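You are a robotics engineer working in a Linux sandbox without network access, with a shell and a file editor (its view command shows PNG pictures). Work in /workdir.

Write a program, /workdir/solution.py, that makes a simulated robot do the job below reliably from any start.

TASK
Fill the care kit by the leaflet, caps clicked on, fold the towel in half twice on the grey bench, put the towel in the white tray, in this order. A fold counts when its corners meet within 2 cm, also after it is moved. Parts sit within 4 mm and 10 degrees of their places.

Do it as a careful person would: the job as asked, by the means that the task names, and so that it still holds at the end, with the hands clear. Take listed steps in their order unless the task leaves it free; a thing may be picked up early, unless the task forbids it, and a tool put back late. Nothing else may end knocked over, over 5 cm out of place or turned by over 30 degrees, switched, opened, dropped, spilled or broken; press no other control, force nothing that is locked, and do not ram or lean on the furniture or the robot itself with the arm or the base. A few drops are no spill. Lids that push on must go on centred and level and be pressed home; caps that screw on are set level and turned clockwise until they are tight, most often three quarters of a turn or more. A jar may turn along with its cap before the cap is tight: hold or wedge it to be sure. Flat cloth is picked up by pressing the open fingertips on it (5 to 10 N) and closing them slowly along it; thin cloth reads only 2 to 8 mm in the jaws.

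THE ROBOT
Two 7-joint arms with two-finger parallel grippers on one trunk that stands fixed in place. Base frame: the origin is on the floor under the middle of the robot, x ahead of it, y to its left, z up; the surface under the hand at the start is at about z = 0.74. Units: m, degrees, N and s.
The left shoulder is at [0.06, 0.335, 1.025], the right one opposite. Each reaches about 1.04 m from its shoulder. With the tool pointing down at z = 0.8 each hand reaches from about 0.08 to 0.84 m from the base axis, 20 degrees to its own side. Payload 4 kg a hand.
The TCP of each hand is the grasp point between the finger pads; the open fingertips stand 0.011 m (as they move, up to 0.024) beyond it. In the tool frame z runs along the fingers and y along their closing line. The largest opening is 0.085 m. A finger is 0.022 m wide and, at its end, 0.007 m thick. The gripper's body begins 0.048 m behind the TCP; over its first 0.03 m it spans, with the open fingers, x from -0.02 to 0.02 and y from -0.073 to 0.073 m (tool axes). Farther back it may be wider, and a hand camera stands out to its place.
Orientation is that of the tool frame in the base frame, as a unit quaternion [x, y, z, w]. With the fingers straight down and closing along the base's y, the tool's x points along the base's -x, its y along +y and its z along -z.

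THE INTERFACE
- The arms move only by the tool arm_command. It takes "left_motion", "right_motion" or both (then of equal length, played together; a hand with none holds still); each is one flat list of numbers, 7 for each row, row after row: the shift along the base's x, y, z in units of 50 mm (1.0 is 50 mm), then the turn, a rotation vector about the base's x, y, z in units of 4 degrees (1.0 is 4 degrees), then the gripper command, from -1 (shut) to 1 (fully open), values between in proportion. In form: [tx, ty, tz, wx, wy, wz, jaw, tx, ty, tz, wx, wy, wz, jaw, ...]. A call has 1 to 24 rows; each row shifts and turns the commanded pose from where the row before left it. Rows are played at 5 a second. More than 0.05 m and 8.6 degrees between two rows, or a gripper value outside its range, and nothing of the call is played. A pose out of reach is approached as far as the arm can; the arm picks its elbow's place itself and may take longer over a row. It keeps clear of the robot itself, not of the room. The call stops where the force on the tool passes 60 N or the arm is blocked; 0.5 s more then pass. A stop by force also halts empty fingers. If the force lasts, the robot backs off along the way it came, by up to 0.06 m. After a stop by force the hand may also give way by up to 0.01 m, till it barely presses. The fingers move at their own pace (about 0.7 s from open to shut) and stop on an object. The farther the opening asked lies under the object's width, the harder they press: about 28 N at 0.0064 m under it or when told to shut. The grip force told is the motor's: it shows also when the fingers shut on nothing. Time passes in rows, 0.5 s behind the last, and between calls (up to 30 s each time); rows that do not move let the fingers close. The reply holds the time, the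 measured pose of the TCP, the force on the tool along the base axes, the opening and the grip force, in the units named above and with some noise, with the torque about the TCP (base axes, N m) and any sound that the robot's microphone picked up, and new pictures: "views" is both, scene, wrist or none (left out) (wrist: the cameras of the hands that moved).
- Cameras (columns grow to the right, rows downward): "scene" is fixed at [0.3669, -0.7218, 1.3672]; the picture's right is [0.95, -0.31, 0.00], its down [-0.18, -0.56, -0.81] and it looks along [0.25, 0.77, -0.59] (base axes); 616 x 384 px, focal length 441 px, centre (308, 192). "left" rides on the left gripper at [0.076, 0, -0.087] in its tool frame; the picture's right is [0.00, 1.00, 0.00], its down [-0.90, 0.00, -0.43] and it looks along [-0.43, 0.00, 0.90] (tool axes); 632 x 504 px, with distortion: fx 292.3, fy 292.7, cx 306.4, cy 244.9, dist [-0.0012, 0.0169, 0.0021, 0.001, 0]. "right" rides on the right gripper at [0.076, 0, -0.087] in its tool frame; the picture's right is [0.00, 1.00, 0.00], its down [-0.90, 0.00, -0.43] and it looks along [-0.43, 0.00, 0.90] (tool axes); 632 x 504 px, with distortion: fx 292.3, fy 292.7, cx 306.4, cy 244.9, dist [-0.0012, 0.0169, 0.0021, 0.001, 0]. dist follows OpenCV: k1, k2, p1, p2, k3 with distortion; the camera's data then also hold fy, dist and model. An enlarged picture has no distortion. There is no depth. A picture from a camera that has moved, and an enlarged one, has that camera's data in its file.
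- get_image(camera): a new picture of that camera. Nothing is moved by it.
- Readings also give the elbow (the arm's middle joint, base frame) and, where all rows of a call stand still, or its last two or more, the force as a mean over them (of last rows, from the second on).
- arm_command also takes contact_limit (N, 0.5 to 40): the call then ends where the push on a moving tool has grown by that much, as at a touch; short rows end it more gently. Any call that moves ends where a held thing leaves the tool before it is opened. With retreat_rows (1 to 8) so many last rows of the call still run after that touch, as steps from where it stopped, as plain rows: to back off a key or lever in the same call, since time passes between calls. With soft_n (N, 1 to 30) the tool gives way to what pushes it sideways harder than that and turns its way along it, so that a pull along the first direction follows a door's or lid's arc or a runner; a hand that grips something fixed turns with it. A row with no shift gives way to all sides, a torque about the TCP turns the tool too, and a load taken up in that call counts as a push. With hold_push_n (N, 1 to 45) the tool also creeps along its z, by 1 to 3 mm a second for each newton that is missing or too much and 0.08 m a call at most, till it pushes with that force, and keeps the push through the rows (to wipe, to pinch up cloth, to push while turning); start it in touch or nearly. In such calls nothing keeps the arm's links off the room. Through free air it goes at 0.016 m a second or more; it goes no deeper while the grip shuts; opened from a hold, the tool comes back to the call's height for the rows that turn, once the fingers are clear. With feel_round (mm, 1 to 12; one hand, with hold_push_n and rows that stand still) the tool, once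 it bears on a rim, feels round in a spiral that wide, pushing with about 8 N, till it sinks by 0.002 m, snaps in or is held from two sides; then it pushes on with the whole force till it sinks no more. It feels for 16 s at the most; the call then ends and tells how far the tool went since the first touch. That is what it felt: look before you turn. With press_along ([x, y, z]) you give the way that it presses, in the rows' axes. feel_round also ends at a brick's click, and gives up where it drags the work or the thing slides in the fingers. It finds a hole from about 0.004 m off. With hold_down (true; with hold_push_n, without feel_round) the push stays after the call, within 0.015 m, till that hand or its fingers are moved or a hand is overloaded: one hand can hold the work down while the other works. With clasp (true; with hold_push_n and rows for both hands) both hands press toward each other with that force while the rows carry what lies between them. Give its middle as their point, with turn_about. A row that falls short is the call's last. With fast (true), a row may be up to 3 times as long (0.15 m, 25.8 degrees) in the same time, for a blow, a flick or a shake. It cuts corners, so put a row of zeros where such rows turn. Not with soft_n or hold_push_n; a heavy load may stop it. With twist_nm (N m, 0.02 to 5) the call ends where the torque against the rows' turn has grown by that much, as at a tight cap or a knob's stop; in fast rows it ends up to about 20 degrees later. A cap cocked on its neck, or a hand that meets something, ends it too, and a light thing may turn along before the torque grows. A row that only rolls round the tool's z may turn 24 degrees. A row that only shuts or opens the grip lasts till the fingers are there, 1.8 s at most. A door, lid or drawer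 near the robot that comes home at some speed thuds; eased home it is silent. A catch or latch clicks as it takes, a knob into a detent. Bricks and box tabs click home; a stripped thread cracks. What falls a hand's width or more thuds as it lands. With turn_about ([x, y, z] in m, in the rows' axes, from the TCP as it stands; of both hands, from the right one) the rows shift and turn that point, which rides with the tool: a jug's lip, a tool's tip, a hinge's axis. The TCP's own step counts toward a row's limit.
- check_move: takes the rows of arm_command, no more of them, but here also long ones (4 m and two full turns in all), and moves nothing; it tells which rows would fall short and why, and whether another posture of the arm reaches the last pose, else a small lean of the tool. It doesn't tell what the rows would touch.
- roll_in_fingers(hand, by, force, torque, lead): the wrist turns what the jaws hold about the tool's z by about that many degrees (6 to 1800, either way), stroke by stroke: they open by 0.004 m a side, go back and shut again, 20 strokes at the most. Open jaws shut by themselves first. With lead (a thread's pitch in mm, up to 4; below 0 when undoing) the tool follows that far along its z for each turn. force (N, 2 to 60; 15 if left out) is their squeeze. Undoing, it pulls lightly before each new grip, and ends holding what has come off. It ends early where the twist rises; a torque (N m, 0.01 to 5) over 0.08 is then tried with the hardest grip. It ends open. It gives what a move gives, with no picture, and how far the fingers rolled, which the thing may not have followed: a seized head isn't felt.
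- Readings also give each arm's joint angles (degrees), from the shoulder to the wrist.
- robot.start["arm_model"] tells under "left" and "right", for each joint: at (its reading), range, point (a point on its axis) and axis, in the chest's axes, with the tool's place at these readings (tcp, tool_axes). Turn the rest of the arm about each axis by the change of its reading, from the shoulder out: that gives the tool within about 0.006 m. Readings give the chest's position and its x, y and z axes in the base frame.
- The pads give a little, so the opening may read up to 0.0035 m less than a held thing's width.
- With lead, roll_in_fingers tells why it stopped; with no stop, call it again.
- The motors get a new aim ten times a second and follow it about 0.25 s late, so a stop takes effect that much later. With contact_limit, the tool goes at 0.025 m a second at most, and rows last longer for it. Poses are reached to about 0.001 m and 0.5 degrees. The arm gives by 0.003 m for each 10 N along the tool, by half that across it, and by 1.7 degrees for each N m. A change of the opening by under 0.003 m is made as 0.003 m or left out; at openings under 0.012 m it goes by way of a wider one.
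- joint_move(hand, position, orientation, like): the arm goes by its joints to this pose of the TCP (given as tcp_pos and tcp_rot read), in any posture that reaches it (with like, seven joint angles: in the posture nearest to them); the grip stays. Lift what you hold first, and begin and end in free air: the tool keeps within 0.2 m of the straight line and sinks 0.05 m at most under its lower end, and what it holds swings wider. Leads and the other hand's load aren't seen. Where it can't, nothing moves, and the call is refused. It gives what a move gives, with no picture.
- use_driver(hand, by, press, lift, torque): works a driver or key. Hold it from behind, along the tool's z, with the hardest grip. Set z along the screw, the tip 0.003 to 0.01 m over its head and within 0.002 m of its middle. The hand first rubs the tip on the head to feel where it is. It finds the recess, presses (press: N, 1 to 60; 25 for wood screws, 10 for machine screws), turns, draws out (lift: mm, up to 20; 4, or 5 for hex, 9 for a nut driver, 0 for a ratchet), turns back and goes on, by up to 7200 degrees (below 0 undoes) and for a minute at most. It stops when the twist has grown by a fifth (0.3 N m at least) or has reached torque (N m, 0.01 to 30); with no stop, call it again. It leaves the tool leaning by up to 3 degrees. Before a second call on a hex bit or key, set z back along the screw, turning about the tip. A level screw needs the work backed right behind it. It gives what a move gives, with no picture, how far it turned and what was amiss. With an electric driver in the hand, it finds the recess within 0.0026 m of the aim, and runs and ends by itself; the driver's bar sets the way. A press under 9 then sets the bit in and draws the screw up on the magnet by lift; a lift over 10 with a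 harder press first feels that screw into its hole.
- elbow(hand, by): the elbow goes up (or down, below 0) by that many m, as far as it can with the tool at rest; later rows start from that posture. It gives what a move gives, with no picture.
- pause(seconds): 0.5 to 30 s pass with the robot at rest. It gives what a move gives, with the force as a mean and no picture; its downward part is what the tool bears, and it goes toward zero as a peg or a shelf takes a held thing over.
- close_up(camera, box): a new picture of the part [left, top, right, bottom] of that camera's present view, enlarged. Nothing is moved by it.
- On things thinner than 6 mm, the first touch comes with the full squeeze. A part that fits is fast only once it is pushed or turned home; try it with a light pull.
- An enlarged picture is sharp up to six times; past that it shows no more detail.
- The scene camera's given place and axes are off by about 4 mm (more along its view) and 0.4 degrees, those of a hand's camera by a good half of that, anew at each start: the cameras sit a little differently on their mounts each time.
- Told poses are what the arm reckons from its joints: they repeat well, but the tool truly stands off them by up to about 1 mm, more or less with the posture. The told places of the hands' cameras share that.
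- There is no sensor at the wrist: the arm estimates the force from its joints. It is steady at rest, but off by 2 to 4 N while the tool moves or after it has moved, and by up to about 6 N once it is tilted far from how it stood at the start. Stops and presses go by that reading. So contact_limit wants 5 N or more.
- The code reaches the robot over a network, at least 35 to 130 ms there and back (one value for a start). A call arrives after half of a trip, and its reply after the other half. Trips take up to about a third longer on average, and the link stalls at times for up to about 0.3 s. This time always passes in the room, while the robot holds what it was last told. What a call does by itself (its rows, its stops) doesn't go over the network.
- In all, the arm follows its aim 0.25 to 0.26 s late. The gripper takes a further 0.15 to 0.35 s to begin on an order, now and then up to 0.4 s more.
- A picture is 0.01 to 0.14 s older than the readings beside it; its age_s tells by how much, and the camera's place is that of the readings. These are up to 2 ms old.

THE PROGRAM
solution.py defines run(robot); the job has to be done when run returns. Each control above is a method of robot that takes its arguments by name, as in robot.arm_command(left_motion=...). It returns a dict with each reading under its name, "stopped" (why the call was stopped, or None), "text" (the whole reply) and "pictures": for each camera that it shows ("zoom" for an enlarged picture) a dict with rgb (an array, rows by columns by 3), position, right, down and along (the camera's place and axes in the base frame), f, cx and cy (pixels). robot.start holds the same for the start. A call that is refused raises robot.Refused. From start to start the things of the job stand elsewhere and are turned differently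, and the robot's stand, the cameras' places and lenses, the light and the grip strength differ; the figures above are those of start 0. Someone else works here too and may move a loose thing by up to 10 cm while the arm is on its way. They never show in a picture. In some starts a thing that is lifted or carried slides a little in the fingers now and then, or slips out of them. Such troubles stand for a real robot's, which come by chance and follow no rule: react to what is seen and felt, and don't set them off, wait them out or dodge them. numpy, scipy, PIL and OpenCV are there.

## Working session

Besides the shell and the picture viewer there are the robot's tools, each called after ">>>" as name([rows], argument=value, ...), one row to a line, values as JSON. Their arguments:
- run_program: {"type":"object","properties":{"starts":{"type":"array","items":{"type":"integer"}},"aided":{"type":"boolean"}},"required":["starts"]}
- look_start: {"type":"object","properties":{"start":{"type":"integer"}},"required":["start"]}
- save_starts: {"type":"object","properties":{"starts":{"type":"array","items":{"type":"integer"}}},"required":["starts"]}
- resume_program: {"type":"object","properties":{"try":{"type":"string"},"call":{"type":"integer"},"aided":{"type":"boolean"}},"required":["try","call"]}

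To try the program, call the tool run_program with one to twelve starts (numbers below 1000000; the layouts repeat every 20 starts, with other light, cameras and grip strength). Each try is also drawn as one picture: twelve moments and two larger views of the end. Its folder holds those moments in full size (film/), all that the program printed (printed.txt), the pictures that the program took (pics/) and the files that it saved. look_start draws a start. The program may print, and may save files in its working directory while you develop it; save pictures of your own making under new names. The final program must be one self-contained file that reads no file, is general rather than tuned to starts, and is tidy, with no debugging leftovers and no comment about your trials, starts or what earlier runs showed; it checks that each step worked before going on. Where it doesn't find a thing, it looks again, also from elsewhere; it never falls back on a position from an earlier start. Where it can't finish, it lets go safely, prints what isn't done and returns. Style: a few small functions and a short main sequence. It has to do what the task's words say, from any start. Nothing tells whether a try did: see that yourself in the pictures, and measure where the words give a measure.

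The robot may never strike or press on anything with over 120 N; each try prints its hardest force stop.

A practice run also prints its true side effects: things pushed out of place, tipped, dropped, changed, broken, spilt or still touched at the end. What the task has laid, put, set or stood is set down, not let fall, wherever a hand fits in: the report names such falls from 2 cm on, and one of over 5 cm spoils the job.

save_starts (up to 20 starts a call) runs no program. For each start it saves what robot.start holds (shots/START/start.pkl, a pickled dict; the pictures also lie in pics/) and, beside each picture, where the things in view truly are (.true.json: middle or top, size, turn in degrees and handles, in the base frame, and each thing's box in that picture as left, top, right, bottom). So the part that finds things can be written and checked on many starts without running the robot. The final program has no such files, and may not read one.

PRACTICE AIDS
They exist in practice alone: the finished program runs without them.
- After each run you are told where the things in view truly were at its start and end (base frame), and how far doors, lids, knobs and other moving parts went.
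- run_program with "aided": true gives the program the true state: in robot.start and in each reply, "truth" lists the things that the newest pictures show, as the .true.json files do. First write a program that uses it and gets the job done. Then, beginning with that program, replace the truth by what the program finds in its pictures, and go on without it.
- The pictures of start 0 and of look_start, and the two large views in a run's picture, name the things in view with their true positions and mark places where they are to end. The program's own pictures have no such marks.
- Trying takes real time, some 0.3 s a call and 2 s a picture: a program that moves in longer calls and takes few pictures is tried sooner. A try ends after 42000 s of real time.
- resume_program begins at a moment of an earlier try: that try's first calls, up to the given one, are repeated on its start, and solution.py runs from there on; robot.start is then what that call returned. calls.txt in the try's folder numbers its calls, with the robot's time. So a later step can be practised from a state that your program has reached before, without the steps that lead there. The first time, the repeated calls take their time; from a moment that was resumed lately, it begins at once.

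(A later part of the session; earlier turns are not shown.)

```bash
cd /workdir && cat exp_towel4.py && cat dev.py && cat tl.py && cat /tmp/smoke.py
```

```text
import sys; sys.path.insert(0,'/workdir')
import sol, dev, json
from sol import *
dev.install(sol)
def inspect(tw,hand,corner,out,tag):
    arms=tw.arms
    yaw=bearing(-out); e=easy_yaw(hand,corner); yaw=e+wrap(yaw-e)
    if abs(yaw-e)>140: yaw=e+np.sign(yaw-e)*140
    p=within_reach(hand,view_pose(hand,at_height(corner-out*0.015,BENCH_Z+0.005),0.2,yaw,0,14))
    arms.go(hand,p,step=0.05,rest=1,views='wrist'); shot(tw,hand,corner,out,tag)
def shot(tw,hand,corner,out,tag):
    arms=tw.arms; pic=dev.PICS[hand]
    u,v=project(pic,at_height(corner-out*0.015,BENCH_Z+0.005)); arms.picture(hand,[max(u-100,0),max(v-80,0),min(u+100,632),min(v+80,504)]); dev.snap(arms,tag,hand,corner,out)
def run(robot):
    arms=Arms(robot); s=dev.start_no(); dev.watch(robot,arms); dev.count_pics(robot)
    bx,by=dev.BENCH[s%20]
    tw=Towel(arms,bx-0.396,by+0.6425); centre=dev.truth(robot.start,'towel')['centre'][:2]
    tw.look([0.5,0.12])
    for cycle in range(2):
      try:
        dev.log('CYCLE',cycle)
        corners=tw.spread(centre); centre=tw.spot
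        near=tw.first_fold(corners)
        for h in HANDS: shot(tw,h,near[h],unit([-1,SIDE[h]]),'f1')
        k=(s//2+cycle)%3
        P=tw.second_fold(*[(0.045,35),(0.045,52),(0.03,45)][k]); dev.log('F2 variant',k)
        c=quad(tw.look(P+[0.07,0.07])[0]); tw.note('FOLD2'); dev.log('quad',(c*1000).round().tolist()); P=c[1]; centre=P+[0.07,0.07]
        out=unit(P-c[2]); arms.go('left',pose([0.42,0.55,1.05],180),step=0.05)
        inspect(tw,'right',P,out,'f2')
        k=(s+cycle)%3; dev.log('carry variant',k)
        if k==0: ang=bearing(out); G=P-out*0.028; inward=np.zeros(2); bite=OPEN
        else:
            e=unit(c[3]-P) if k==1 else unit(c[0]-P); inward=across(e)*np.sign(across(e)@-out); ang=bearing(e); bite=0.07; G=P+e*0.022+inward*(bite/2-0.006)
        hold=Hold(['right'],G,ang,0.,G,ang)
        tw.hover(hold,G,ang,bite); tw.pinch(hold,G,ang,inward,bite,4); G=arms.pose['right'][:2].copy()
        tw.carry(hold.poses(G-out*0.01,ang,0.05),hold.poses(G-out*0.12,ang,0.22),speed=0.025); tw.note('carried')
        tw.carry(hold.poses(G-out*0.15,ang,0.19),hold.poses(G-out*0.04,ang,0.05),hold.poses(G,ang,0.008))
        tw.let_go(['right'],0.06)
        shot(tw,'right',P,out,'end')
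        tw.look(centre); tw.note('END')
      except Spoilt as e: dev.log('SPOILT',e); tw.put_down()
      except Failed as e: dev.log('FAILED',e); return
      except robot.Refused as e: dev.log('REFUSED',e); return
import time, json, glob, os, sys, numpy as np, cv2
T0=time.time()
LOG=open('log.txt','a') if 'runs/' in os.getcwd() else sys.stdout
def log(*a):
    print(*a,file=LOG,flush=True)
def truth(r,name,key='centre'):
    for x in r.get('truth') or []:
        if x['name']==name and key in x: return x
def note(self,tag):
    r=self.arms.reply; t=truth(r,'towel')
    log(f"{tag:10s} t{r['t']:.1f} real{time.time()-T0:.0f} stop={str(r['stopped'])[:40]}",*[f"|{h[0]} {np.round(r[h+'_tcp_pos'],3).tolist()} F{r[h+'_force']} w{r[h+'_gripper_width']*1000:.1f}" for h in('left','right')])
    if t: log('     ',(np.array(t['own_corners'])*1000-[0,0,740]).round().astype(int).tolist(),t['lies_open'],t['top_z'])
def loadpic(f):
    d=json.load(open(f[:-4]+'.json')); d={k:(np.array(v) if isinstance(v,list) else v) for k,v in d.items()}
    d['rgb']=cv2.imread(f)[:,:,::-1].copy(); return d
def start_no():
    return int(os.getcwd().split('start')[-1])
BENCH={0:(.748,-.236),1:(.648,-.286),2:(.698,-.336),3:(.748,-.386),4:(.698,-.286),5:(.598,-.336),6:(.748,-.186),7:(.798,-.386),8:(.598,-.336),9:(.748,-.236),10:(.598,-.386),11:(.598,-.386),12:(.598,-.336),13:(.698,-.336),14:(.698,-.286),15:(.648,-.336),16:(.748,-.336),17:(.748,-.236),18:(.648,-.186),19:(.648,-.286)}
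def install(sol):
    sol.print=log
    if hasattr(sol,'Towel'): sol.Towel.note=note
    if hasattr(sol,'Kit'): sol.Kit.note=kitnote
    play=sol.Arms.play
    def p(self,paths,**o):
        why=play(self,paths,**o)
        if why and 'as was asked' not in why:
            log('!!',why,{h:np.round(v[-1],3).tolist() for h,v in paths.items()}); (lambda *a: None)('!!',[l for l in self.reply['text'].split('\n') if not any(k in l for k in('chest','torque','elbow:','grip','tcp_rot'))])
        return why
    sol.Arms.play=p
def watch(robot,arms):
    """log every call with a sound, and things that moved while not held (aided only)"""
    TR={t['name']:t for t in robot.start.get('truth') or [] if 'centre' in t}; HELD={}
    cmd=robot.arm_command; JL=open('joints.jsonl','a')
    def arm_command(**k):
        r=cmd(**k)
        JL.write(json.dumps({'t':r['t'],'stop':r['stopped'],'opt':{a:b for a,b in k.items() if 'motion' not in a},'rows':max(len(v) for a,v in k.items() if 'motion' in a)//7,**{h:{'p':r[h+'_tcp_pos'],'q':r[h+'_tcp_rot'],'j':r[h+'_joint angles'],'e':r[h+'_elbow'],'f':r[h+'_force'],'w':r[h+'_gripper_width']} for h in('left','right') if h+'_motion' in k},'text':r['text'].split('\n')[:2]})+'\n'); JL.flush()
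        snd=[l for l in r['text'].split('\n') if 'heard' in l]
        if snd: log('   ',snd,r['t'])
        for t in r.get('truth') or []:
            if 'centre' not in t or t['name']=='towel': continue
            old=TR.get(t['name']); TR[t['name']]=t; n=t['name']
            rel=np.subtract(t['centre'],r['right_tcp_pos'])
            if np.linalg.norm(rel[:2])<0.012 and r['right_grip_force']>8: TR[n]=None
            elif old and np.linalg.norm(np.subtract(old['centre'],t['centre']))>0.003: log('  MOVED',n,old['centre'],t['centre'],old['yaw'],t['yaw'],t['tilt'],'t',r['t'],'tcp',r['right_tcp_pos'])
        return r
    robot.arm_command=arm_command

def kitnote(self,part,shift):
    import kd,sol
    r=self.arms.reply; a=truth(r,kd.NAMES[part.name])
    if not a: return
    if part.onto: b=np.array(truth(r,kd.NAMES[part.onto])['centre'][:2])
    else: return log('  true tilt',a['tilt'])
    R=sol.rotation(self.arms.pose['right']).inv()
    log('  aimerr',(R.apply(sol.at_height(shift[:2]-(b-a['centre'][:2]),0.))*1000).round(1)[:2].tolist(),a['tilt'])

PICS={}
def count_pics(robot):
    """keep the newest truth, so that pictures can be paired with it"""
    for name in('arm_command','get_image','close_up'):
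        def wrap(f):
            def g(**k):
                r=f(**k)
                if r.get('pictures'): PICS.update(r['pictures']); PICS['truth']=truth(r,'towel') or PICS.get('truth')
                return r
            return g
        setattr(robot,name,wrap(getattr(robot,name)))
def snap(arms,tag,hand,corner,out):
    import pickle
    n=len(glob.glob('snap_*.pkl'))
    pickle.dump(dict(tag=tag,hand=hand,corner=corner,out=out,wide=PICS[hand],zoom=PICS['zoom'],truth=truth(arms.reply,'towel')),open(f'snap_{n:02d}.pkl','wb'))
import sys,re
# compact towel log: python3 tl.py RUN [regex of tags]
run=sys.argv[1]; pat=re.compile(sys.argv[2] if len(sys.argv)>2 else '.')
L=open(f'runs/{run}/log.txt').read().split('\n')
for i,l in enumerate(L):
    if l.startswith('      [[') or l.startswith("!! ['t"): continue
    if not pat.search(l.split(' t')[0] if ' real' in l else l): continue
    if ' real' in l:
        tag=l.split(' t')[0].strip(); t=re.search(r' t([\d.]+) ',l).group(1)
        hs=re.findall(r'\|(\w) (\[[^]]*\]) F\[[^,]*,[^,]*, ([^]]*)\] w([\d.]+)',l)
        o=' '.join(f"{h}({','.join(str(round(float(v)*1000-(740 if k==2 else 0))) for k,v in enumerate(p[1:-1].split(',')))}) F{float(f):.0f} w{w}" for h,p,f,w in hs) if not re.search('look|area|iron|open',tag) else ''
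        c=L[i+1].strip().replace(', ',',') if L[i+1].startswith('      [[') else ''
        print(tag,t,o,c)
    else: print(l[:170].replace(', ',','))
import sys; sys.path.insert(0,'/workdir'); import os
import numpy as np, fake, sol, dev, exp_towel4 as ex
from sol import *
for n in (10,7,18,6):
    os.makedirs(f'/tmp/fake_start{n}',exist_ok=True); os.chdir(f'/tmp/fake_start{n}')
    f=fake.Fake(n); dev.LOG=open('/dev/null','w')
    def mask_look(self,centre,real=Towel.look):
        real(self,centre); st=self.__dict__.setdefault('k',0); self.k+=1
        w,h=(0.295,0.295) if st<3 else (0.15,0.3) if st<5 else (0.15,0.15)
        plan=Plan(centre,0.35,0.001,0.74); d=np.abs(plan.points[...,:2]-centre); self.m=(plan,((d[...,0]<w/2)&(d[...,1]<h/2)).astype(float))
        return outline(*self.m)
    if n==10: Towel.look=mask_look; Towel.outline_near=lambda self,h,p: outline(*self.m)[0]; ex.shot=lambda *a:None
    play=Arms.play; worst=[]
    def p(self,paths,**o):
        for h,v in paths.items():
            for q in v:
                L=stretch(h,q)
                if L<0.255 or L>0.722: worst.append((h,q.round(2).tolist(),round(L,3)))
        return play(self,paths,**o)
    Arms.play=p
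    sp=Towel.spread; cnt=[0]
    def spread(self,c):
        cnt[0]+=1
        if cnt[0]>1: raise Failed('end')
        return sp(self,c)
    Towel.spread=spread
    ex.run(f); Arms.play=play; Towel.spread=sp
    print(n,f.n,round(f.r['t']),len(worst),worst[::max(len(worst)//5,1)])
```

```bash
cd /workdir && sed -i 's/^    print(n,f.n/    __import__("builtins").print(n,f.n/' /tmp/smoke.py && cp /tmp/smoke.py smoke_towel.py && timeout 500 python3 /tmp/smoke.py; cat fake.py; diff solution.py exp_towel4.py && echo same
```

```text
10 45 112 0 []
7 46 121 0 []
18 45 110 0 []
6 44 108 0 []
"""Kinematic stand-in for smoke tests: python3 fake.py START"""
import sys,os,pickle,json,runpy,numpy as np,copy
from scipy.spatial.transform import Rotation as R
class Fake:
    class Refused(Exception): pass
    def __init__(s,n):
        s.start=pickle.load(open(f'/workdir/shots/{n}/start.pkl','rb'))
        s.start['truth']=[t for c in('scene','left','right') for t in json.load(open(f'/workdir/shots/{n}/pics/000_{c}.true.json'))['things']]
        s.r={k:v for k,v in s.start.items() if k!='arm_model'}; s.r['stopped']=None; s.n=0
    def arm_command(s,**k):
        r=dict(s.r); s.n+=1
        for h in('left','right'):
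            if h+'_motion' not in k: continue
            rows=np.array(k[h+'_motion']).reshape(-1,7); assert 1<=len(rows)<=24
            lim=3 if k.get('fast') else 1
            p=np.array(r[h+'_tcp_pos']); q=R.from_quat(r[h+'_tcp_rot'])
            for w in rows:
                assert np.linalg.norm(w[:3])<=lim*1.0001 and np.linalg.norm(w[3:6])*4<=lim*8.6 and abs(w[6])<=1,w
                p=p+w[:3]*.05; q=R.from_rotvec(w[3:6]*4,degrees=True)*q
            r[h+'_tcp_pos']=p.round(4).tolist(); r[h+'_tcp_rot']=q.as_quat().tolist(); r[h+'_gripper_width']=max((w[6]+1)/2*.085,.003)
        r['t']+=len(rows)*.2+.5; s.r=r; return r
    def pause(s,seconds): return s.r
    def elbow(s,**k): return s.r
    def get_image(s,camera): return {'pictures':{camera:s.start['pictures'][camera]},'truth':s.start['truth'],'text':''}
    def close_up(s,camera,box): return {'pictures':{'zoom':s.start['pictures'][camera]},'truth':s.start['truth'],'text':''}
if __name__=='__main__':
    n=int(sys.argv[1]); os.makedirs(f'/tmp/fake_start{n}',exist_ok=True); os.chdir(f'/tmp/fake_start{n}')
    f=Fake(n); runpy.run_path('/workdir/solution.py')['run'](f); print('calls',f.n,'t',f.r['t'])
same
```

>>> run_program(starts=[0,1,2,5,6,7,8,10,11,13,18,19], aided=true)

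```text
start 0: the program ran to its end; ended at 168 s after 59 calls; force stops 0; side effects: none; picture: runs/040_start0/film.png
truly, at the start (base frame, m): white tray middle [0.571, -0.221, 0.751], turned 165.0 degrees; lens mist bottle middle [0.512, -0.21, 0.781], turned 165.0 degrees; black dust blower middle [0.622, -0.237, 0.79], turned 165.0 degrees; anti-fog dropper middle [0.643, -0.18, 0.774], turned 165.0 degrees; seal grease pot middle [0.585, -0.165, 0.761], turned 165.0 degrees; purple lens brush middle [0.527, -0.15, 0.773], turned 165.0 degrees; yellow swab tube middle [0.563, -0.223, 0.775], turned 165.0 degrees; blue mist cap middle [0.664, -0.128, 0.756], turned 165.0 degrees; green dropper cap middle [0.534, -0.094, 0.754], turned 165.0 degrees; orange grease lid middle [0.618, -0.116, 0.749], turned 165.0 degrees; purple brush cap middle [0.573, -0.104, 0.757], turned 165.0 degrees; towel middle [0.605, 0.154, 0.766], its own corners [[0.695, 0.095, 0.742], [0.683, 0.203, 0.741], [0.529, 0.182, 0.741], [0.552, 0.093, 0.741]], 29% lying open; grey bench top [0.748, -0.236, 0.74], turned 90.0 degrees; white tray top [0.585, -0.168, 0.744], turned 165.0 degrees; care kit leaflet middle [0.873, -0.117, 0.873], turned -89.0 degrees
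truly, at the end (base frame, m): white tray middle [0.571, -0.221, 0.751], turned 165.0 degrees; lens mist bottle middle [0.512, -0.21, 0.781], turned 165.0 degrees; black dust blower middle [0.622, -0.237, 0.79], turned 165.0 degrees; anti-fog dropper middle [0.643, -0.18, 0.774], turned 165.0 degrees; seal grease pot middle [0.585, -0.165, 0.761], turned 165.0 degrees; purple lens brush middle [0.527, -0.15, 0.773], turned 165.0 degrees; yellow swab tube middle [0.563, -0.223, 0.775], turned 165.0 degrees; blue mist cap middle [0.664, -0.128, 0.756], turned 165.0 degrees; green dropper cap middle [0.534, -0.094, 0.754], turned 165.0 degrees; orange grease lid middle [0.618, -0.116, 0.749], turned 165.0 degrees; purple brush cap middle [0.573, -0.104, 0.757], turned 165.0 degrees; towel middle [0.546, 0.204, 0.742], its own corners [[0.667, 0.379, 0.755], [0.389, 0.33, 0.749], [0.421, 0.04, 0.742], [0.714, 0.086, 0.741]], 100% lying open; grey bench top [0.748, -0.236, 0.74], turned 90.0 degrees; care kit leaflet middle [0.873, -0.117, 0.873], turned -89.0 degrees

start 1: the program ran to its end; ended at 280 s after 87 calls; force stops 0; side effects: none; picture: runs/040_start1/film.png
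truly, at the start (base frame, m): white tray middle [0.536, -0.372, 0.751], turned 1.0 degrees; lens mist bottle middle [0.596, -0.367, 0.781], turned 1.0 degrees; black dust blower middle [0.482, -0.37, 0.79], turned 1.0 degrees; anti-fog dropper middle [0.477, -0.431, 0.774], turned 1.0 degrees; seal grease pot middle [0.537, -0.43, 0.761], turned 1.0 degrees; purple lens brush middle [0.597, -0.429, 0.773], turned 1.0 degrees; yellow swab tube middle [0.543, -0.368, 0.775], turned 1.0 degrees; blue mist cap middle [0.471, -0.487, 0.756], turned 0.0 degrees; green dropper cap middle [0.605, -0.485, 0.754], turned 0.0 degrees; orange grease lid middle [0.518, -0.486, 0.749], turned 0.0 degrees; purple brush cap middle [0.565, -0.486, 0.757], turned 0.0 degrees; towel middle [0.494, 0.056, 0.768], its own corners [[0.596, 0.022, 0.742], [0.56, 0.118, 0.741], [0.413, 0.06, 0.742], [0.461, -0.016, 0.741]], 29% lying open; grey bench top [0.648, -0.286, 0.74], turned 90.0 degrees; white tray top [0.536, -0.427, 0.744], turned 1.0 degrees; care kit leaflet middle [0.771, -0.203, 0.873], turned -91.0 degrees
truly, at the end (base frame, m): white tray middle [0.536, -0.372, 0.751], turned 1.0 degrees; lens mist bottle middle [0.596, -0.367, 0.781], turned 1.0 degrees; black dust blower middle [0.482, -0.37, 0.79], turned 1.0 degrees; anti-fog dropper middle [0.477, -0.431, 0.774], turned 1.0 degrees; seal grease pot middle [0.537, -0.43, 0.761], turned 1.0 degrees; purple lens brush middle [0.597, -0.429, 0.773], turned 1.0 degrees; yellow swab tube middle [0.543, -0.368, 0.775], turned 1.0 degrees; blue mist cap middle [0.471, -0.487, 0.756], turned 0.0 degrees; green dropper cap middle [0.605, -0.485, 0.754], turned 0.0 degrees; orange grease lid middle [0.518, -0.486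, 0.749], turned 0.0 degrees; purple brush cap middle [0.565, -0.486, 0.757], turned 0.0 degrees; towel middle [0.49, 0.123, 0.758], its own corners [[0.444, 0.081, 0.755], [0.493, 0.179, 0.744], [0.437, 0.055, 0.741], [0.381, 0.062, 0.742]], 24% lying open; grey bench top [0.648, -0.286, 0.74], turned 90.0 degrees; white tray top [0.536, -0.427, 0.744], turned 1.0 degrees; care kit leaflet middle [0.771, -0.203, 0.873], turned -91.0 degrees

start 2: the program ran to its end; ended at 261 s after 89 calls; force stops 0; side effects: none; picture: runs/040_start2/film.png
truly, at the start (base frame, m): white tray middle [0.555, -0.325, 0.751], turned 172.0 degrees; lens mist bottle middle [0.495, -0.321, 0.781], turned 172.0 degrees; black dust blower middle [0.608, -0.335, 0.79], turned 172.0 degrees; anti-fog dropper middle [0.622, -0.276, 0.774], turned 172.0 degrees; seal grease pot middle [0.563, -0.268, 0.761], turned 172.0 degrees; purple lens brush middle [0.503, -0.26, 0.773], turned 172.0 degrees; yellow swab tube middle [0.547, -0.328, 0.775], turned 172.0 degrees; blue mist cap middle [0.635, -0.221, 0.756], turned 172.0 degrees; green dropper cap middle [0.503, -0.203, 0.754], turned 172.0 degrees; orange grease lid middle [0.589, -0.215, 0.749], turned 172.0 degrees; purple brush cap middle [0.542, -0.209, 0.757], turned 172.0 degrees; towel middle [0.534, 0.06, 0.769], its own corners [[0.62, -0.006, 0.744], [0.615, 0.103, 0.741], [0.46, 0.092, 0.742], [0.479, 0.002, 0.741]], 28% lying open; grey bench top [0.698, -0.336, 0.74], turned 90.0 degrees; white tray top [0.562, -0.271, 0.744], turned 172.0 degrees; care kit leaflet middle [0.823, -0.236, 0.873], turned -90.0 degrees
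truly, at the end (base frame, m): white tray middle [0.555, -0.325, 0.751], turned 172.0 degrees; lens mist bottle middle [0.495, -0.321, 0.781], turned 172.0 degrees; black dust blower middle [0.608, -0.335, 0.79], turned 172.0 degrees; anti-fog dropper middle [0.622, -0.276, 0.774], turned 172.0 degrees; seal grease pot middle [0.563, -0.268, 0.761], turned 172.0 degrees; purple lens brush middle [0.503, -0.26, 0.773], turned 172.0 degrees; yellow swab tube middle [0.547, -0.328, 0.775], turned 172.0 degrees; blue mist cap middle [0.635, -0.221, 0.756], turned 172.0 degrees; green dropper cap middle [0.503, -0.203, 0.754], turned 172.0 degrees; orange grease lid middle [0.589, -0.215, 0.749], turned 172.0 degrees; purple brush cap middle [0.542, -0.209, 0.757], turned 172.0 degrees; towel middle [0.534, 0.125, 0.748], its own corners [[0.38, -0.003, 0.752], [0.582, -0.006, 0.744], [0.593, 0.2, 0.773], [0.457, 0.166, 0.758]], 58% lying open; grey bench top [0.698, -0.336, 0.74], turned 90.0 degrees; white tray top [0.562, -0.271, 0.744], turned 172.0 degrees; care kit leaflet middle [0.823, -0.236, 0.873], turned -90.0 degrees

start 5: the program ran to its end; ended at 274 s after 89 calls; force stops 0; side effects: none; picture: runs/040_start5/film.png
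truly, at the start (base frame, m): white tray middle [0.418, -0.404, 0.751], turned 83.0 degrees; lens mist bottle middle [0.421, -0.344, 0.781], turned 83.0 degrees; black dust blower middle [0.41, -0.458, 0.79], turned 83.0 degrees; anti-fog dropper middle [0.469, -0.471, 0.774], turned 83.0 degrees; seal grease pot middle [0.476, -0.411, 0.761], turned 83.0 degrees; purple lens brush middle [0.483, -0.352, 0.773], turned 83.0 degrees; yellow swab tube middle [0.415, -0.397, 0.775], turned 83.0 degrees; blue mist cap middle [0.524, -0.483, 0.756], turned 83.0 degrees; green dropper cap middle [0.54, -0.35, 0.754], turned 83.0 degrees; orange grease lid middle [0.529, -0.437, 0.749], turned 83.0 degrees; purple brush cap middle [0.535, -0.39, 0.757], turned 83.0 degrees; towel middle [0.478, 0.033, 0.767], its own corners [[0.577, -0.004, 0.742], [0.542, 0.095, 0.741], [0.397, 0.036, 0.742], [0.442, -0.038, 0.741]], 28% lying open; grey bench top [0.598, -0.336, 0.74], turned 90.0 degrees; white tray top [0.473, -0.411, 0.744], turned 83.0 degrees; care kit leaflet middle [0.724, -0.221, 0.873], turned -96.0 degrees
truly, at the end (base frame, m): white tray middle [0.418, -0.404, 0.751], turned 83.0 degrees; lens mist bottle middle [0.421, -0.344, 0.781], turned 83.0 degrees; black dust blower middle [0.41, -0.458, 0.79], turned 83.0 degrees; anti-fog dropper middle [0.469, -0.471, 0.774], turned 83.0 degrees; seal grease pot middle [0.476, -0.411, 0.761], turned 83.0 degrees; purple lens brush middle [0.483, -0.352, 0.773], turned 83.0 degrees; yellow swab tube middle [0.415, -0.397, 0.775], turned 83.0 degrees; blue mist cap middle [0.524, -0.483, 0.756], turned 83.0 degrees; green dropper cap middle [0.54, -0.35, 0.754], turned 83.0 degrees; orange grease lid middle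 [0.529, -0.437, 0.749], turned 83.0 degrees; purple brush cap middle [0.535, -0.39, 0.757], turned 83.0 degrees; towel middle [0.465, 0.138, 0.749], its own corners [[0.318, 0.002, 0.741], [0.509, 0.06, 0.742], [0.48, 0.189, 0.76], [0.39, 0.22, 0.761]], 50% lying open; grey bench top [0.598, -0.336, 0.74], turned 90.0 degrees; white tray top [0.473, -0.411, 0.744], turned 83.0 degrees; care kit leaflet middle [0.724, -0.221, 0.873], turned -96.0 degrees

start 6: the program ran to its end; ended at 169 s after 60 calls; force stops 0; side effects: none; picture: runs/040_start6/film.png
truly, at the start (base frame, m): white tray middle [0.565, -0.218, 0.751], turned -14.0 degrees; lens mist bottle middle [0.624, -0.229, 0.781], turned -14.0 degrees; black dust blower middle [0.513, -0.203, 0.79], turned -14.0 degrees; anti-fog dropper middle [0.493, -0.259, 0.774], turned -14.0 degrees; seal grease pot middle [0.551, -0.274, 0.761], turned -14.0 degrees; purple lens brush middle [0.609, -0.289, 0.773], turned -14.0 degrees; yellow swab tube middle [0.573, -0.216, 0.775], turned -14.0 degrees; blue mist cap middle [0.473, -0.312, 0.756], turned -14.0 degrees; green dropper cap middle [0.603, -0.345, 0.754], turned -14.0 degrees; orange grease lid middle [0.519, -0.324, 0.749], turned -14.0 degrees; purple brush cap middle [0.564, -0.335, 0.757], turned -14.0 degrees; towel middle [0.511, 0.222, 0.769], its own corners [[0.609, 0.171, 0.744], [0.582, 0.27, 0.741], [0.433, 0.236, 0.742], [0.469, 0.169, 0.741]], 29% lying open; grey bench top [0.748, -0.186, 0.74], turned 90.0 degrees; white tray top [0.552, -0.271, 0.744], turned -14.0 degrees
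truly, at the end (base frame, m): white tray middle [0.565, -0.218, 0.751], turned -14.0 degrees; black dust blower middle [0.513, -0.203, 0.79], turned -14.0 degrees; anti-fog dropper middle [0.493, -0.259, 0.774], turned -14.0 degrees; seal grease pot middle [0.551, -0.274, 0.761], turned -14.0 degrees; blue mist cap middle [0.473, -0.312, 0.756], turned -14.0 degrees; orange grease lid middle [0.519, -0.324, 0.749], turned -14.0 degrees; purple brush cap middle [0.564, -0.335, 0.757], turned -14.0 degrees; towel middle [0.517, 0.279, 0.748], its own corners [[0.344, 0.295, 0.756], [0.409, 0.368, 0.741], [0.63, 0.33, 0.759], [0.506, 0.202, 0.749]], 44% lying open; grey bench top [0.748, -0.186, 0.74], turned 90.0 degrees; care kit leaflet middle [0.868, -0.064, 0.873], turned -91.0 degrees

start 7: the program ran to its end; ended at 344 s after 120 calls; force stops 0; side effects: none; picture: runs/040_start7/film.png
truly, at the start (base frame, m): white tray middle [0.628, -0.425, 0.751], turned 75.0 degrees; lens mist bottle middle [0.639, -0.366, 0.781], turned 75.0 degrees; black dust blower middle [0.613, -0.477, 0.79], turned 75.0 degrees; anti-fog dropper middle [0.669, -0.497, 0.774], turned 75.0 degrees; seal grease pot middle [0.684, -0.439, 0.761], turned 75.0 degrees; purple lens brush middle [0.699, -0.381, 0.773], turned 75.0 degrees; yellow swab tube middle [0.626, -0.417, 0.775], turned 75.0 degrees; blue mist cap middle [0.722, -0.517, 0.756], turned 75.0 degrees; green dropper cap middle [0.756, -0.388, 0.754], turned 75.0 degrees; orange grease lid middle [0.734, -0.472, 0.749], turned 75.0 degrees; purple brush cap middle [0.746, -0.426, 0.757], turned 75.0 degrees; towel middle [0.546, 0.017, 0.77], its own corners [[0.637, -0.041, 0.745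], [0.622, 0.064, 0.741], [0.468, 0.04, 0.742], [0.494, -0.046, 0.741]], 28% lying open; grey bench top [0.798, -0.386, 0.74], turned 90.0 degrees; white tray top [0.681, -0.439, 0.744], turned 75.0 degrees
truly, at the end (base frame, m): white tray middle [0.628, -0.425, 0.751], turned 75.0 degrees; lens mist bottle middle [0.639, -0.366, 0.781], turned 75.0 degrees; black dust blower middle [0.613, -0.477, 0.79], turned 75.0 degrees; anti-fog dropper middle [0.669, -0.497, 0.774], turned 75.0 degrees; seal grease pot middle [0.684, -0.439, 0.761], turned 75.0 degrees; purple lens brush middle [0.699, -0.381, 0.773], turned 75.0 degrees; yellow swab tube middle [0.626, -0.417, 0.775], turned 75.0 degrees; blue mist cap middle [0.722, -0.517, 0.756], turned 75.0 degrees; green dropper cap middle [0.756, -0.388, 0.754], turned 75.0 degrees; orange grease lid middle [0.734, -0.472, 0.749], turned 75.0 degrees; purple brush cap middle [0.746, -0.426, 0.757], turned 75.0 degrees; towel middle [0.488, 0.08, 0.747], its own corners [[0.428, 0.015, 0.748], [0.453, 0.031, 0.762], [0.424, -0.012, 0.741], [0.412, -0.011, 0.745]], 31% lying open; grey bench top [0.798, -0.386, 0.74], turned 90.0 degrees; white tray top [0.681, -0.439, 0.744], turned 75.0 degrees

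start 8: the program ran to its end; ended at 193 s after 75 calls; force stops 0; side effects: none; picture: runs/040_start8/film.png
truly, at the start (base frame, m): white tray middle [0.346, -0.428, 0.751], turned -10.0 degrees; lens mist bottle middle [0.406, -0.434, 0.781], turned -10.0 degrees; black dust blower middle [0.293, -0.417, 0.79], turned -10.0 degrees; anti-fog dropper middle [0.277, -0.475, 0.774], turned -10.0 degrees; seal grease pot middle [0.336, -0.485, 0.761], turned -10.0 degrees; purple lens brush middle [0.395, -0.495, 0.773], turned -10.0 degrees; yellow swab tube middle [0.353, -0.425, 0.775], turned -10.0 degrees; blue mist cap middle [0.261, -0.529, 0.756], turned -10.0 degrees; green dropper cap middle [0.393, -0.552, 0.754], turned -10.0 degrees; orange grease lid middle [0.308, -0.537, 0.749], turned -10.0 degrees; purple brush cap middle [0.354, -0.545, 0.757], turned -10.0 degrees; towel middle [0.402, 0.022, 0.769], its own corners [[0.505, -0.005, 0.744], [0.477, 0.084, 0.741], [0.321, 0.021, 0.742], [0.375, -0.054, 0.741]], 29% lying open; grey bench top [0.598, -0.336, 0.74], turned 90.0 degrees; white tray top [0.336, -0.482, 0.744], turned -10.0 degrees; care kit leaflet middle [0.722, -0.206, 0.873], turned -85.0 degrees
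truly, at the end (base frame, m): white tray middle [0.346, -0.428, 0.751], turned -10.0 degrees; lens mist bottle middle [0.406, -0.434, 0.781], turned -10.0 degrees; black dust blower middle [0.293, -0.417, 0.79], turned -10.0 degrees; anti-fog dropper middle [0.277, -0.475, 0.774], turned -10.0 degrees; seal grease pot middle [0.336, -0.485, 0.761], turned -10.0 degrees; purple lens brush middle [0.395, -0.495, 0.773], turned -10.0 degrees; yellow swab tube middle [0.353, -0.425, 0.775], turned -10.0 degrees; blue mist cap middle [0.261, -0.529, 0.756], turned -10.0 degrees; green dropper cap middle [0.393, -0.552, 0.754], turned -10.0 degrees; orange grease lid middle [0.308, -0.537, 0.749], turned -10.0 degrees; purple brush cap middle [0.354, -0.545, 0.757], turned -10.0 degrees; towel middle [0.469, 0.04, 0.744], its own corners [[0.303, -0.1, 0.749], [0.547, -0.036, 0.748], [0.545, 0.231, 0.742], [0.505, 0.02, 0.741]], 55% lying open; grey bench top [0.598, -0.336, 0.74], turned 90.0 degrees; white tray top [0.336, -0.482, 0.744], turned -10.0 degrees; care kit leaflet middle [0.722, -0.206, 0.873], turned -85.0 degrees

start 10: the program ran to its end; ended at 340 s after 119 calls; force stops 0; side effects: none; picture: runs/040_start10/film.png
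truly, at the start (base frame, m): white tray middle [0.36, -0.478, 0.751], turned 17.0 degrees; lens mist bottle middle [0.416, -0.457, 0.781], turned 17.0 degrees; black dust blower middle [0.308, -0.492, 0.79], turned 17.0 degrees; anti-fog dropper middle [0.32, -0.551, 0.774], turned 17.0 degrees; seal grease pot middle [0.377, -0.533, 0.761], turned 17.0 degrees; purple lens brush middle [0.434, -0.516, 0.773], turned 17.0 degrees; yellow swab tube middle [0.366, -0.472, 0.775], turned 17.0 degrees; blue mist cap middle [0.33, -0.606, 0.756], turned 17.0 degrees; green dropper cap middle [0.458, -0.567, 0.754], turned 17.0 degrees; orange grease lid middle [0.375, -0.593, 0.749], turned 17.0 degrees; purple brush cap middle [0.42, -0.579, 0.757], turned 17.0 degrees; towel middle [0.396, -0.045, 0.769], its own corners [[0.502, -0.066, 0.744], [0.443, 0.029, 0.741], [0.315, -0.055, 0.741], [0.375, -0.122, 0.741]], 28% lying open; grey bench top [0.598, -0.386, 0.74], turned 90.0 degrees; white tray top [0.376, -0.531, 0.744], turned 17.0 degrees; teal t-shirt middle [0.607, -0.906, 0.772], its own corners (two of the hem, then the upper outer ends) [[0.593, -0.821, 0.742], [0.611, -0.898, 0.741], [0.509, -0.954, 0.741], [0.681, -0.849, 0.741]], the middle of its top edge [0.579, -0.996, 0.742], 21% lying open; care kit leaflet middle [0.721, -0.254, 0.873], turned -98.0 degrees
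truly, at the end (base frame, m): white tray middle [0.36, -0.478, 0.751], turned 17.0 degrees; lens mist bottle middle [0.416, -0.457, 0.781], turned 17.0 degrees; black dust blower middle [0.308, -0.492, 0.79], turned 17.0 degrees; anti-fog dropper middle [0.32, -0.551, 0.774], turned 17.0 degrees; seal grease pot middle [0.377, -0.533, 0.761], turned 17.0 degrees; purple lens brush middle [0.434, -0.516, 0.773], turned 17.0 degrees; yellow swab tube middle [0.366, -0.472, 0.775], turned 17.0 degrees; blue mist cap middle [0.33, -0.606, 0.756], turned 17.0 degrees; green dropper cap middle [0.458, -0.567, 0.754], turned 17.0 degrees; orange grease lid middle [0.375, -0.593, 0.749], turned 17.0 degrees; purple brush cap middle [0.42, -0.579, 0.757], turned 17.0 degrees; towel middle [0.37, 0.228, 0.738], its own corners [[0.534, 0.232, 0.761], [0.354, 0.21, 0.741], [0.257, 0.254, 0.635], [0.306, 0.143, 0.76]], 34% lying open; grey bench top [0.598, -0.386, 0.74], turned 90.0 degrees; white tray top [0.376, -0.531, 0.744], turned 17.0 degrees; care kit leaflet middle [0.721, -0.254, 0.873], turned -98.0 degrees

start 11: the program ran to its end; ended at 298 s after 114 calls; force stops 0; side effects: none; picture: runs/040_start11/film.png
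truly, at the start (base frame, m): white tray middle [0.417, -0.382, 0.751], turned 165.0 degrees; lens mist bottle middle [0.358, -0.371, 0.781], turned 165.0 degrees; black dust blower middle [0.469, -0.398, 0.79], turned 165.0 degrees; anti-fog dropper middle [0.49, -0.342, 0.774], turned 165.0 degrees; seal grease pot middle [0.432, -0.326, 0.761], turned 165.0 degrees; purple lens brush middle [0.374, -0.311, 0.773], turned 165.0 degrees; yellow swab tube middle [0.409, -0.384, 0.775], turned 165.0 degrees; blue mist cap middle [0.51, -0.289, 0.756], turned 165.0 degrees; green dropper cap middle [0.381, -0.255, 0.754], turned 165.0 degrees; orange grease lid middle [0.465, -0.277, 0.749], turned 165.0 degrees; purple brush cap middle [0.419, -0.265, 0.757], turned 165.0 degrees; towel middle [0.366, 0.024, 0.766], its own corners [[0.445, -0.044, 0.741], [0.458, 0.054, 0.741], [0.29, 0.058, 0.741], [0.308, -0.03, 0.741]], 28% lying open; grey bench top [0.598, -0.386, 0.74], turned 90.0 degrees; white tray top [0.431, -0.329, 0.744], turned 165.0 degrees; care kit leaflet middle [0.726, -0.322, 0.873], turned -86.0 degrees; teal t-shirt middle [0.607, -0.906, 0.772], its own corners (two of the hem, then the upper outer ends) [[0.593, -0.821, 0.742], [0.611, -0.898, 0.741], [0.509, -0.954, 0.741], [0.681, -0.849, 0.741]], the middle of its top edge [0.579, -0.996, 0.742], 21% lying open
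truly, at the end (base frame, m): white tray middle [0.417, -0.382, 0.751], turned 165.0 degrees; lens mist bottle middle [0.358, -0.371, 0.781], turned 165.0 degrees; black dust blower middle [0.469, -0.398, 0.79], turned 165.0 degrees; anti-fog dropper middle [0.49, -0.342, 0.774], turned 165.0 degrees; seal grease pot middle [0.432, -0.326, 0.761], turned 165.0 degrees; purple lens brush middle [0.374, -0.311, 0.773], turned 165.0 degrees; yellow swab tube middle [0.409, -0.384, 0.775], turned 165.0 degrees; blue mist cap middle [0.51, -0.289, 0.756], turned 165.0 degrees; green dropper cap middle [0.381, -0.255, 0.754], turned 165.0 degrees; orange grease lid middle [0.465, -0.277, 0.749], turned 165.0 degrees; purple brush cap middle [0.419, -0.265, 0.757], turned 165.0 degrees; towel middle [0.329, 0.096, 0.748], its own corners [[0.262, -0.008, 0.743], [0.265, 0.041, 0.769], [0.267, 0.044, 0.756], [0.284, -0.013, 0.741]], 31% lying open; grey bench top [0.598, -0.386, 0.74], turned 90.0 degrees; white tray top [0.431, -0.329, 0.744], turned 165.0 degrees; care kit leaflet middle [0.726, -0.322, 0.873], turned -86.0 degrees

start 13: the program ran to its end; ended at 504 s after 179 calls; force stops 0; side effects: none; picture: runs/040_start13/film.png
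truly, at the start (base frame, m): white tray middle [0.503, -0.4, 0.751], turned -90.0 degrees; lens mist bottle middle [0.507, -0.46, 0.781], turned -90.0 degrees; black dust blower middle [0.505, -0.346, 0.79], turned -90.0 degrees; anti-fog dropper middle [0.445, -0.34, 0.774], turned -90.0 degrees; seal grease pot middle [0.445, -0.4, 0.761], turned -90.0 degrees; purple lens brush middle [0.445, -0.46, 0.773], turned -90.0 degrees; yellow swab tube middle [0.507, -0.407, 0.775], turned -90.0 degrees; blue mist cap middle [0.389, -0.334, 0.756], turned -90.0 degrees; green dropper cap middle [0.389, -0.468, 0.754], turned -90.0 degrees; orange grease lid middle [0.389, -0.381, 0.749], turned -90.0 degrees; purple brush cap middle [0.389, -0.428, 0.757], turned -90.0 degrees; towel middle [0.531, 0.025, 0.768], its own corners [[0.625, -0.023, 0.744], [0.596, 0.074, 0.741], [0.448, 0.035, 0.741], [0.487, -0.046, 0.741]], 29% lying open; grey bench top [0.698, -0.336, 0.74], turned 90.0 degrees; white tray top [0.448, -0.4, 0.744], turned -90.0 degrees
truly, at the end (base frame, m): white tray middle [0.503, -0.4, 0.751], turned -90.0 degrees; anti-fog dropper middle [0.445, -0.34, 0.774], turned -90.0 degrees; blue mist cap middle [0.389, -0.334, 0.756], turned -90.0 degrees; orange grease lid middle [0.389, -0.381, 0.749], turned -90.0 degrees; purple brush cap middle [0.389, -0.428, 0.757], turned -90.0 degrees; towel middle [0.508, 0.129, 0.742], its own corners [[0.349, -0.017, 0.748], [0.374, 0.263, 0.757], [0.648, 0.272, 0.742], [0.632, -0.02, 0.756]], 97% lying open; grey bench top [0.698, -0.336, 0.74], turned 90.0 degrees; care kit leaflet middle [0.825, -0.217, 0.873], turned -85.0 degrees

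start 18: the program ran to its end; ended at 45 s after 18 calls; force stops 0; side effects: none; picture: runs/040_start18/film.png
truly, at the start (base frame, m): white tray middle [0.531, -0.253, 0.751], turned -8.0 degrees; lens mist bottle middle [0.591, -0.258, 0.781], turned -8.0 degrees; black dust blower middle [0.478, -0.243, 0.79], turned -8.0 degrees; anti-fog dropper middle [0.463, -0.301, 0.774], turned -8.0 degrees; seal grease pot middle [0.523, -0.31, 0.761], turned -8.0 degrees; purple lens brush middle [0.582, -0.319, 0.773], turned -8.0 degrees; yellow swab tube middle [0.539, -0.25, 0.775], turned -8.0 degrees; blue mist cap middle [0.449, -0.356, 0.756], turned -8.0 degrees; green dropper cap middle [0.582, -0.376, 0.754], turned -8.0 degrees; orange grease lid middle [0.495, -0.363, 0.749], turned -8.0 degrees; purple brush cap middle [0.542, -0.37, 0.757], turned -8.0 degrees; towel middle [0.437, 0.196, 0.77], its own corners [[0.532, 0.142, 0.745], [0.509, 0.238, 0.741], [0.358, 0.21, 0.742], [0.391, 0.128, 0.741]], 29% lying open; grey bench top [0.648, -0.186, 0.74], turned 90.0 degrees; white tray top [0.523, -0.307, 0.744], turned -8.0 degrees; care kit leaflet middle [0.773, -0.064, 0.873], turned -88.0 degrees; teal t-shirt middle [0.658, -0.706, 0.772], its own corners (two of the hem, then the upper outer ends) [[0.643, -0.62, 0.742], [0.661, -0.697, 0.741], [0.559, -0.754, 0.741], [0.732, -0.649, 0.741]], the middle of its top edge [0.63, -0.796, 0.742], 21% lying open
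truly, at the end (base frame, m): white tray middle [0.531, -0.253, 0.751], turned -8.0 degrees; lens mist bottle middle [0.591, -0.258, 0.781], turned -8.0 degrees; black dust blower middle [0.478, -0.243, 0.79], turned -8.0 degrees; anti-fog dropper middle [0.463, -0.301, 0.774], turned -8.0 degrees; seal grease pot middle [0.523, -0.31, 0.761], turned -8.0 degrees; purple lens brush middle [0.582, -0.319, 0.773], turned -8.0 degrees; yellow swab tube middle [0.539, -0.25, 0.775], turned -8.0 degrees; blue mist cap middle [0.449, -0.356, 0.756], turned -8.0 degrees; green dropper cap middle [0.582, -0.376, 0.754], turned -8.0 degrees; orange grease lid middle [0.495, -0.363, 0.749], turned -8.0 degrees; purple brush cap middle [0.542, -0.37, 0.757], turned -8.0 degrees; towel middle [0.523, 0.31, 0.75], its own corners [[0.347, 0.339, 0.746], [0.48, 0.399, 0.741], [0.512, 0.301, 0.778], [0.524, 0.212, 0.747]], 42% lying open; grey bench top [0.648, -0.186, 0.74], turned 90.0 degrees; white tray top [0.523, -0.307, 0.744], turned -8.0 degrees; care kit leaflet middle [0.773, -0.064, 0.873], turned -88.0 degrees

start 19: the program ran to its end; ended at 260 s after 90 calls; force stops 0; side effects: none; picture: runs/040_start19/film.png
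truly, at the start (base frame, m): white tray middle [0.488, -0.366, 0.751], turned -21.0 degrees; lens mist bottle middle [0.545, -0.384, 0.781], turned -21.0 degrees; black dust blower middle [0.438, -0.345, 0.79], turned -21.0 degrees; anti-fog dropper middle [0.411, -0.399, 0.774], turned -21.0 degrees; seal grease pot middle [0.467, -0.42, 0.761], turned -21.0 degrees; purple lens brush middle [0.523, -0.442, 0.773], turned -21.0 degrees; yellow swab tube middle [0.496, -0.365, 0.775], turned -21.0 degrees; blue mist cap middle [0.386, -0.449, 0.756], turned -21.0 degrees; green dropper cap middle [0.511, -0.497, 0.754], turned -21.0 degrees; orange grease lid middle [0.43, -0.466, 0.749], turned -21.0 degrees; purple brush cap middle [0.473, -0.482, 0.757], turned -21.0 degrees; towel middle [0.466, 0.15, 0.767], its own corners [[0.542, 0.08, 0.746], [0.562, 0.176, 0.741], [0.393, 0.19, 0.741], [0.406, 0.098, 0.741]], 29% lying open; grey bench top [0.648, -0.286, 0.74], turned 90.0 degrees; white tray top [0.468, -0.417, 0.744], turned -21.0 degrees; teal t-shirt middle [0.657, -0.806, 0.772], its own corners (two of the hem, then the upper outer ends) [[0.643, -0.721, 0.742], [0.661, -0.798, 0.741], [0.559, -0.854, 0.741], [0.731, -0.749, 0.741]], the middle of its top edge [0.629, -0.896, 0.742], 21% lying open
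truly, at the end (base frame, m): white tray middle [0.488, -0.366, 0.751], turned -21.0 degrees; lens mist bottle middle [0.545, -0.384, 0.781], turned -21.0 degrees; anti-fog dropper middle [0.411, -0.399, 0.774], turned -21.0 degrees; seal grease pot middle [0.467, -0.42, 0.761], turned -21.0 degrees; purple lens brush middle [0.523, -0.442, 0.773], turned -21.0 degrees; yellow swab tube middle [0.496, -0.365, 0.775], turned -21.0 degrees; blue mist cap middle [0.386, -0.449, 0.756], turned -21.0 degrees; green dropper cap middle [0.511, -0.497, 0.754], turned -21.0 degrees; orange grease lid middle [0.43, -0.466, 0.749], turned -21.0 degrees; purple brush cap middle [0.473, -0.482, 0.757], turned -21.0 degrees; towel middle [0.473, 0.14, 0.743], its own corners [[0.314, 0.278, 0.741], [0.333, 0.063, 0.741], [0.596, 0.107, 0.757], [0.601, 0.28, 0.755]], 80% lying open; white tray top [0.468, -0.417, 0.744], turned -21.0 degrees; care kit leaflet middle [0.77, -0.181, 0.873], turned -95.0 degrees
```

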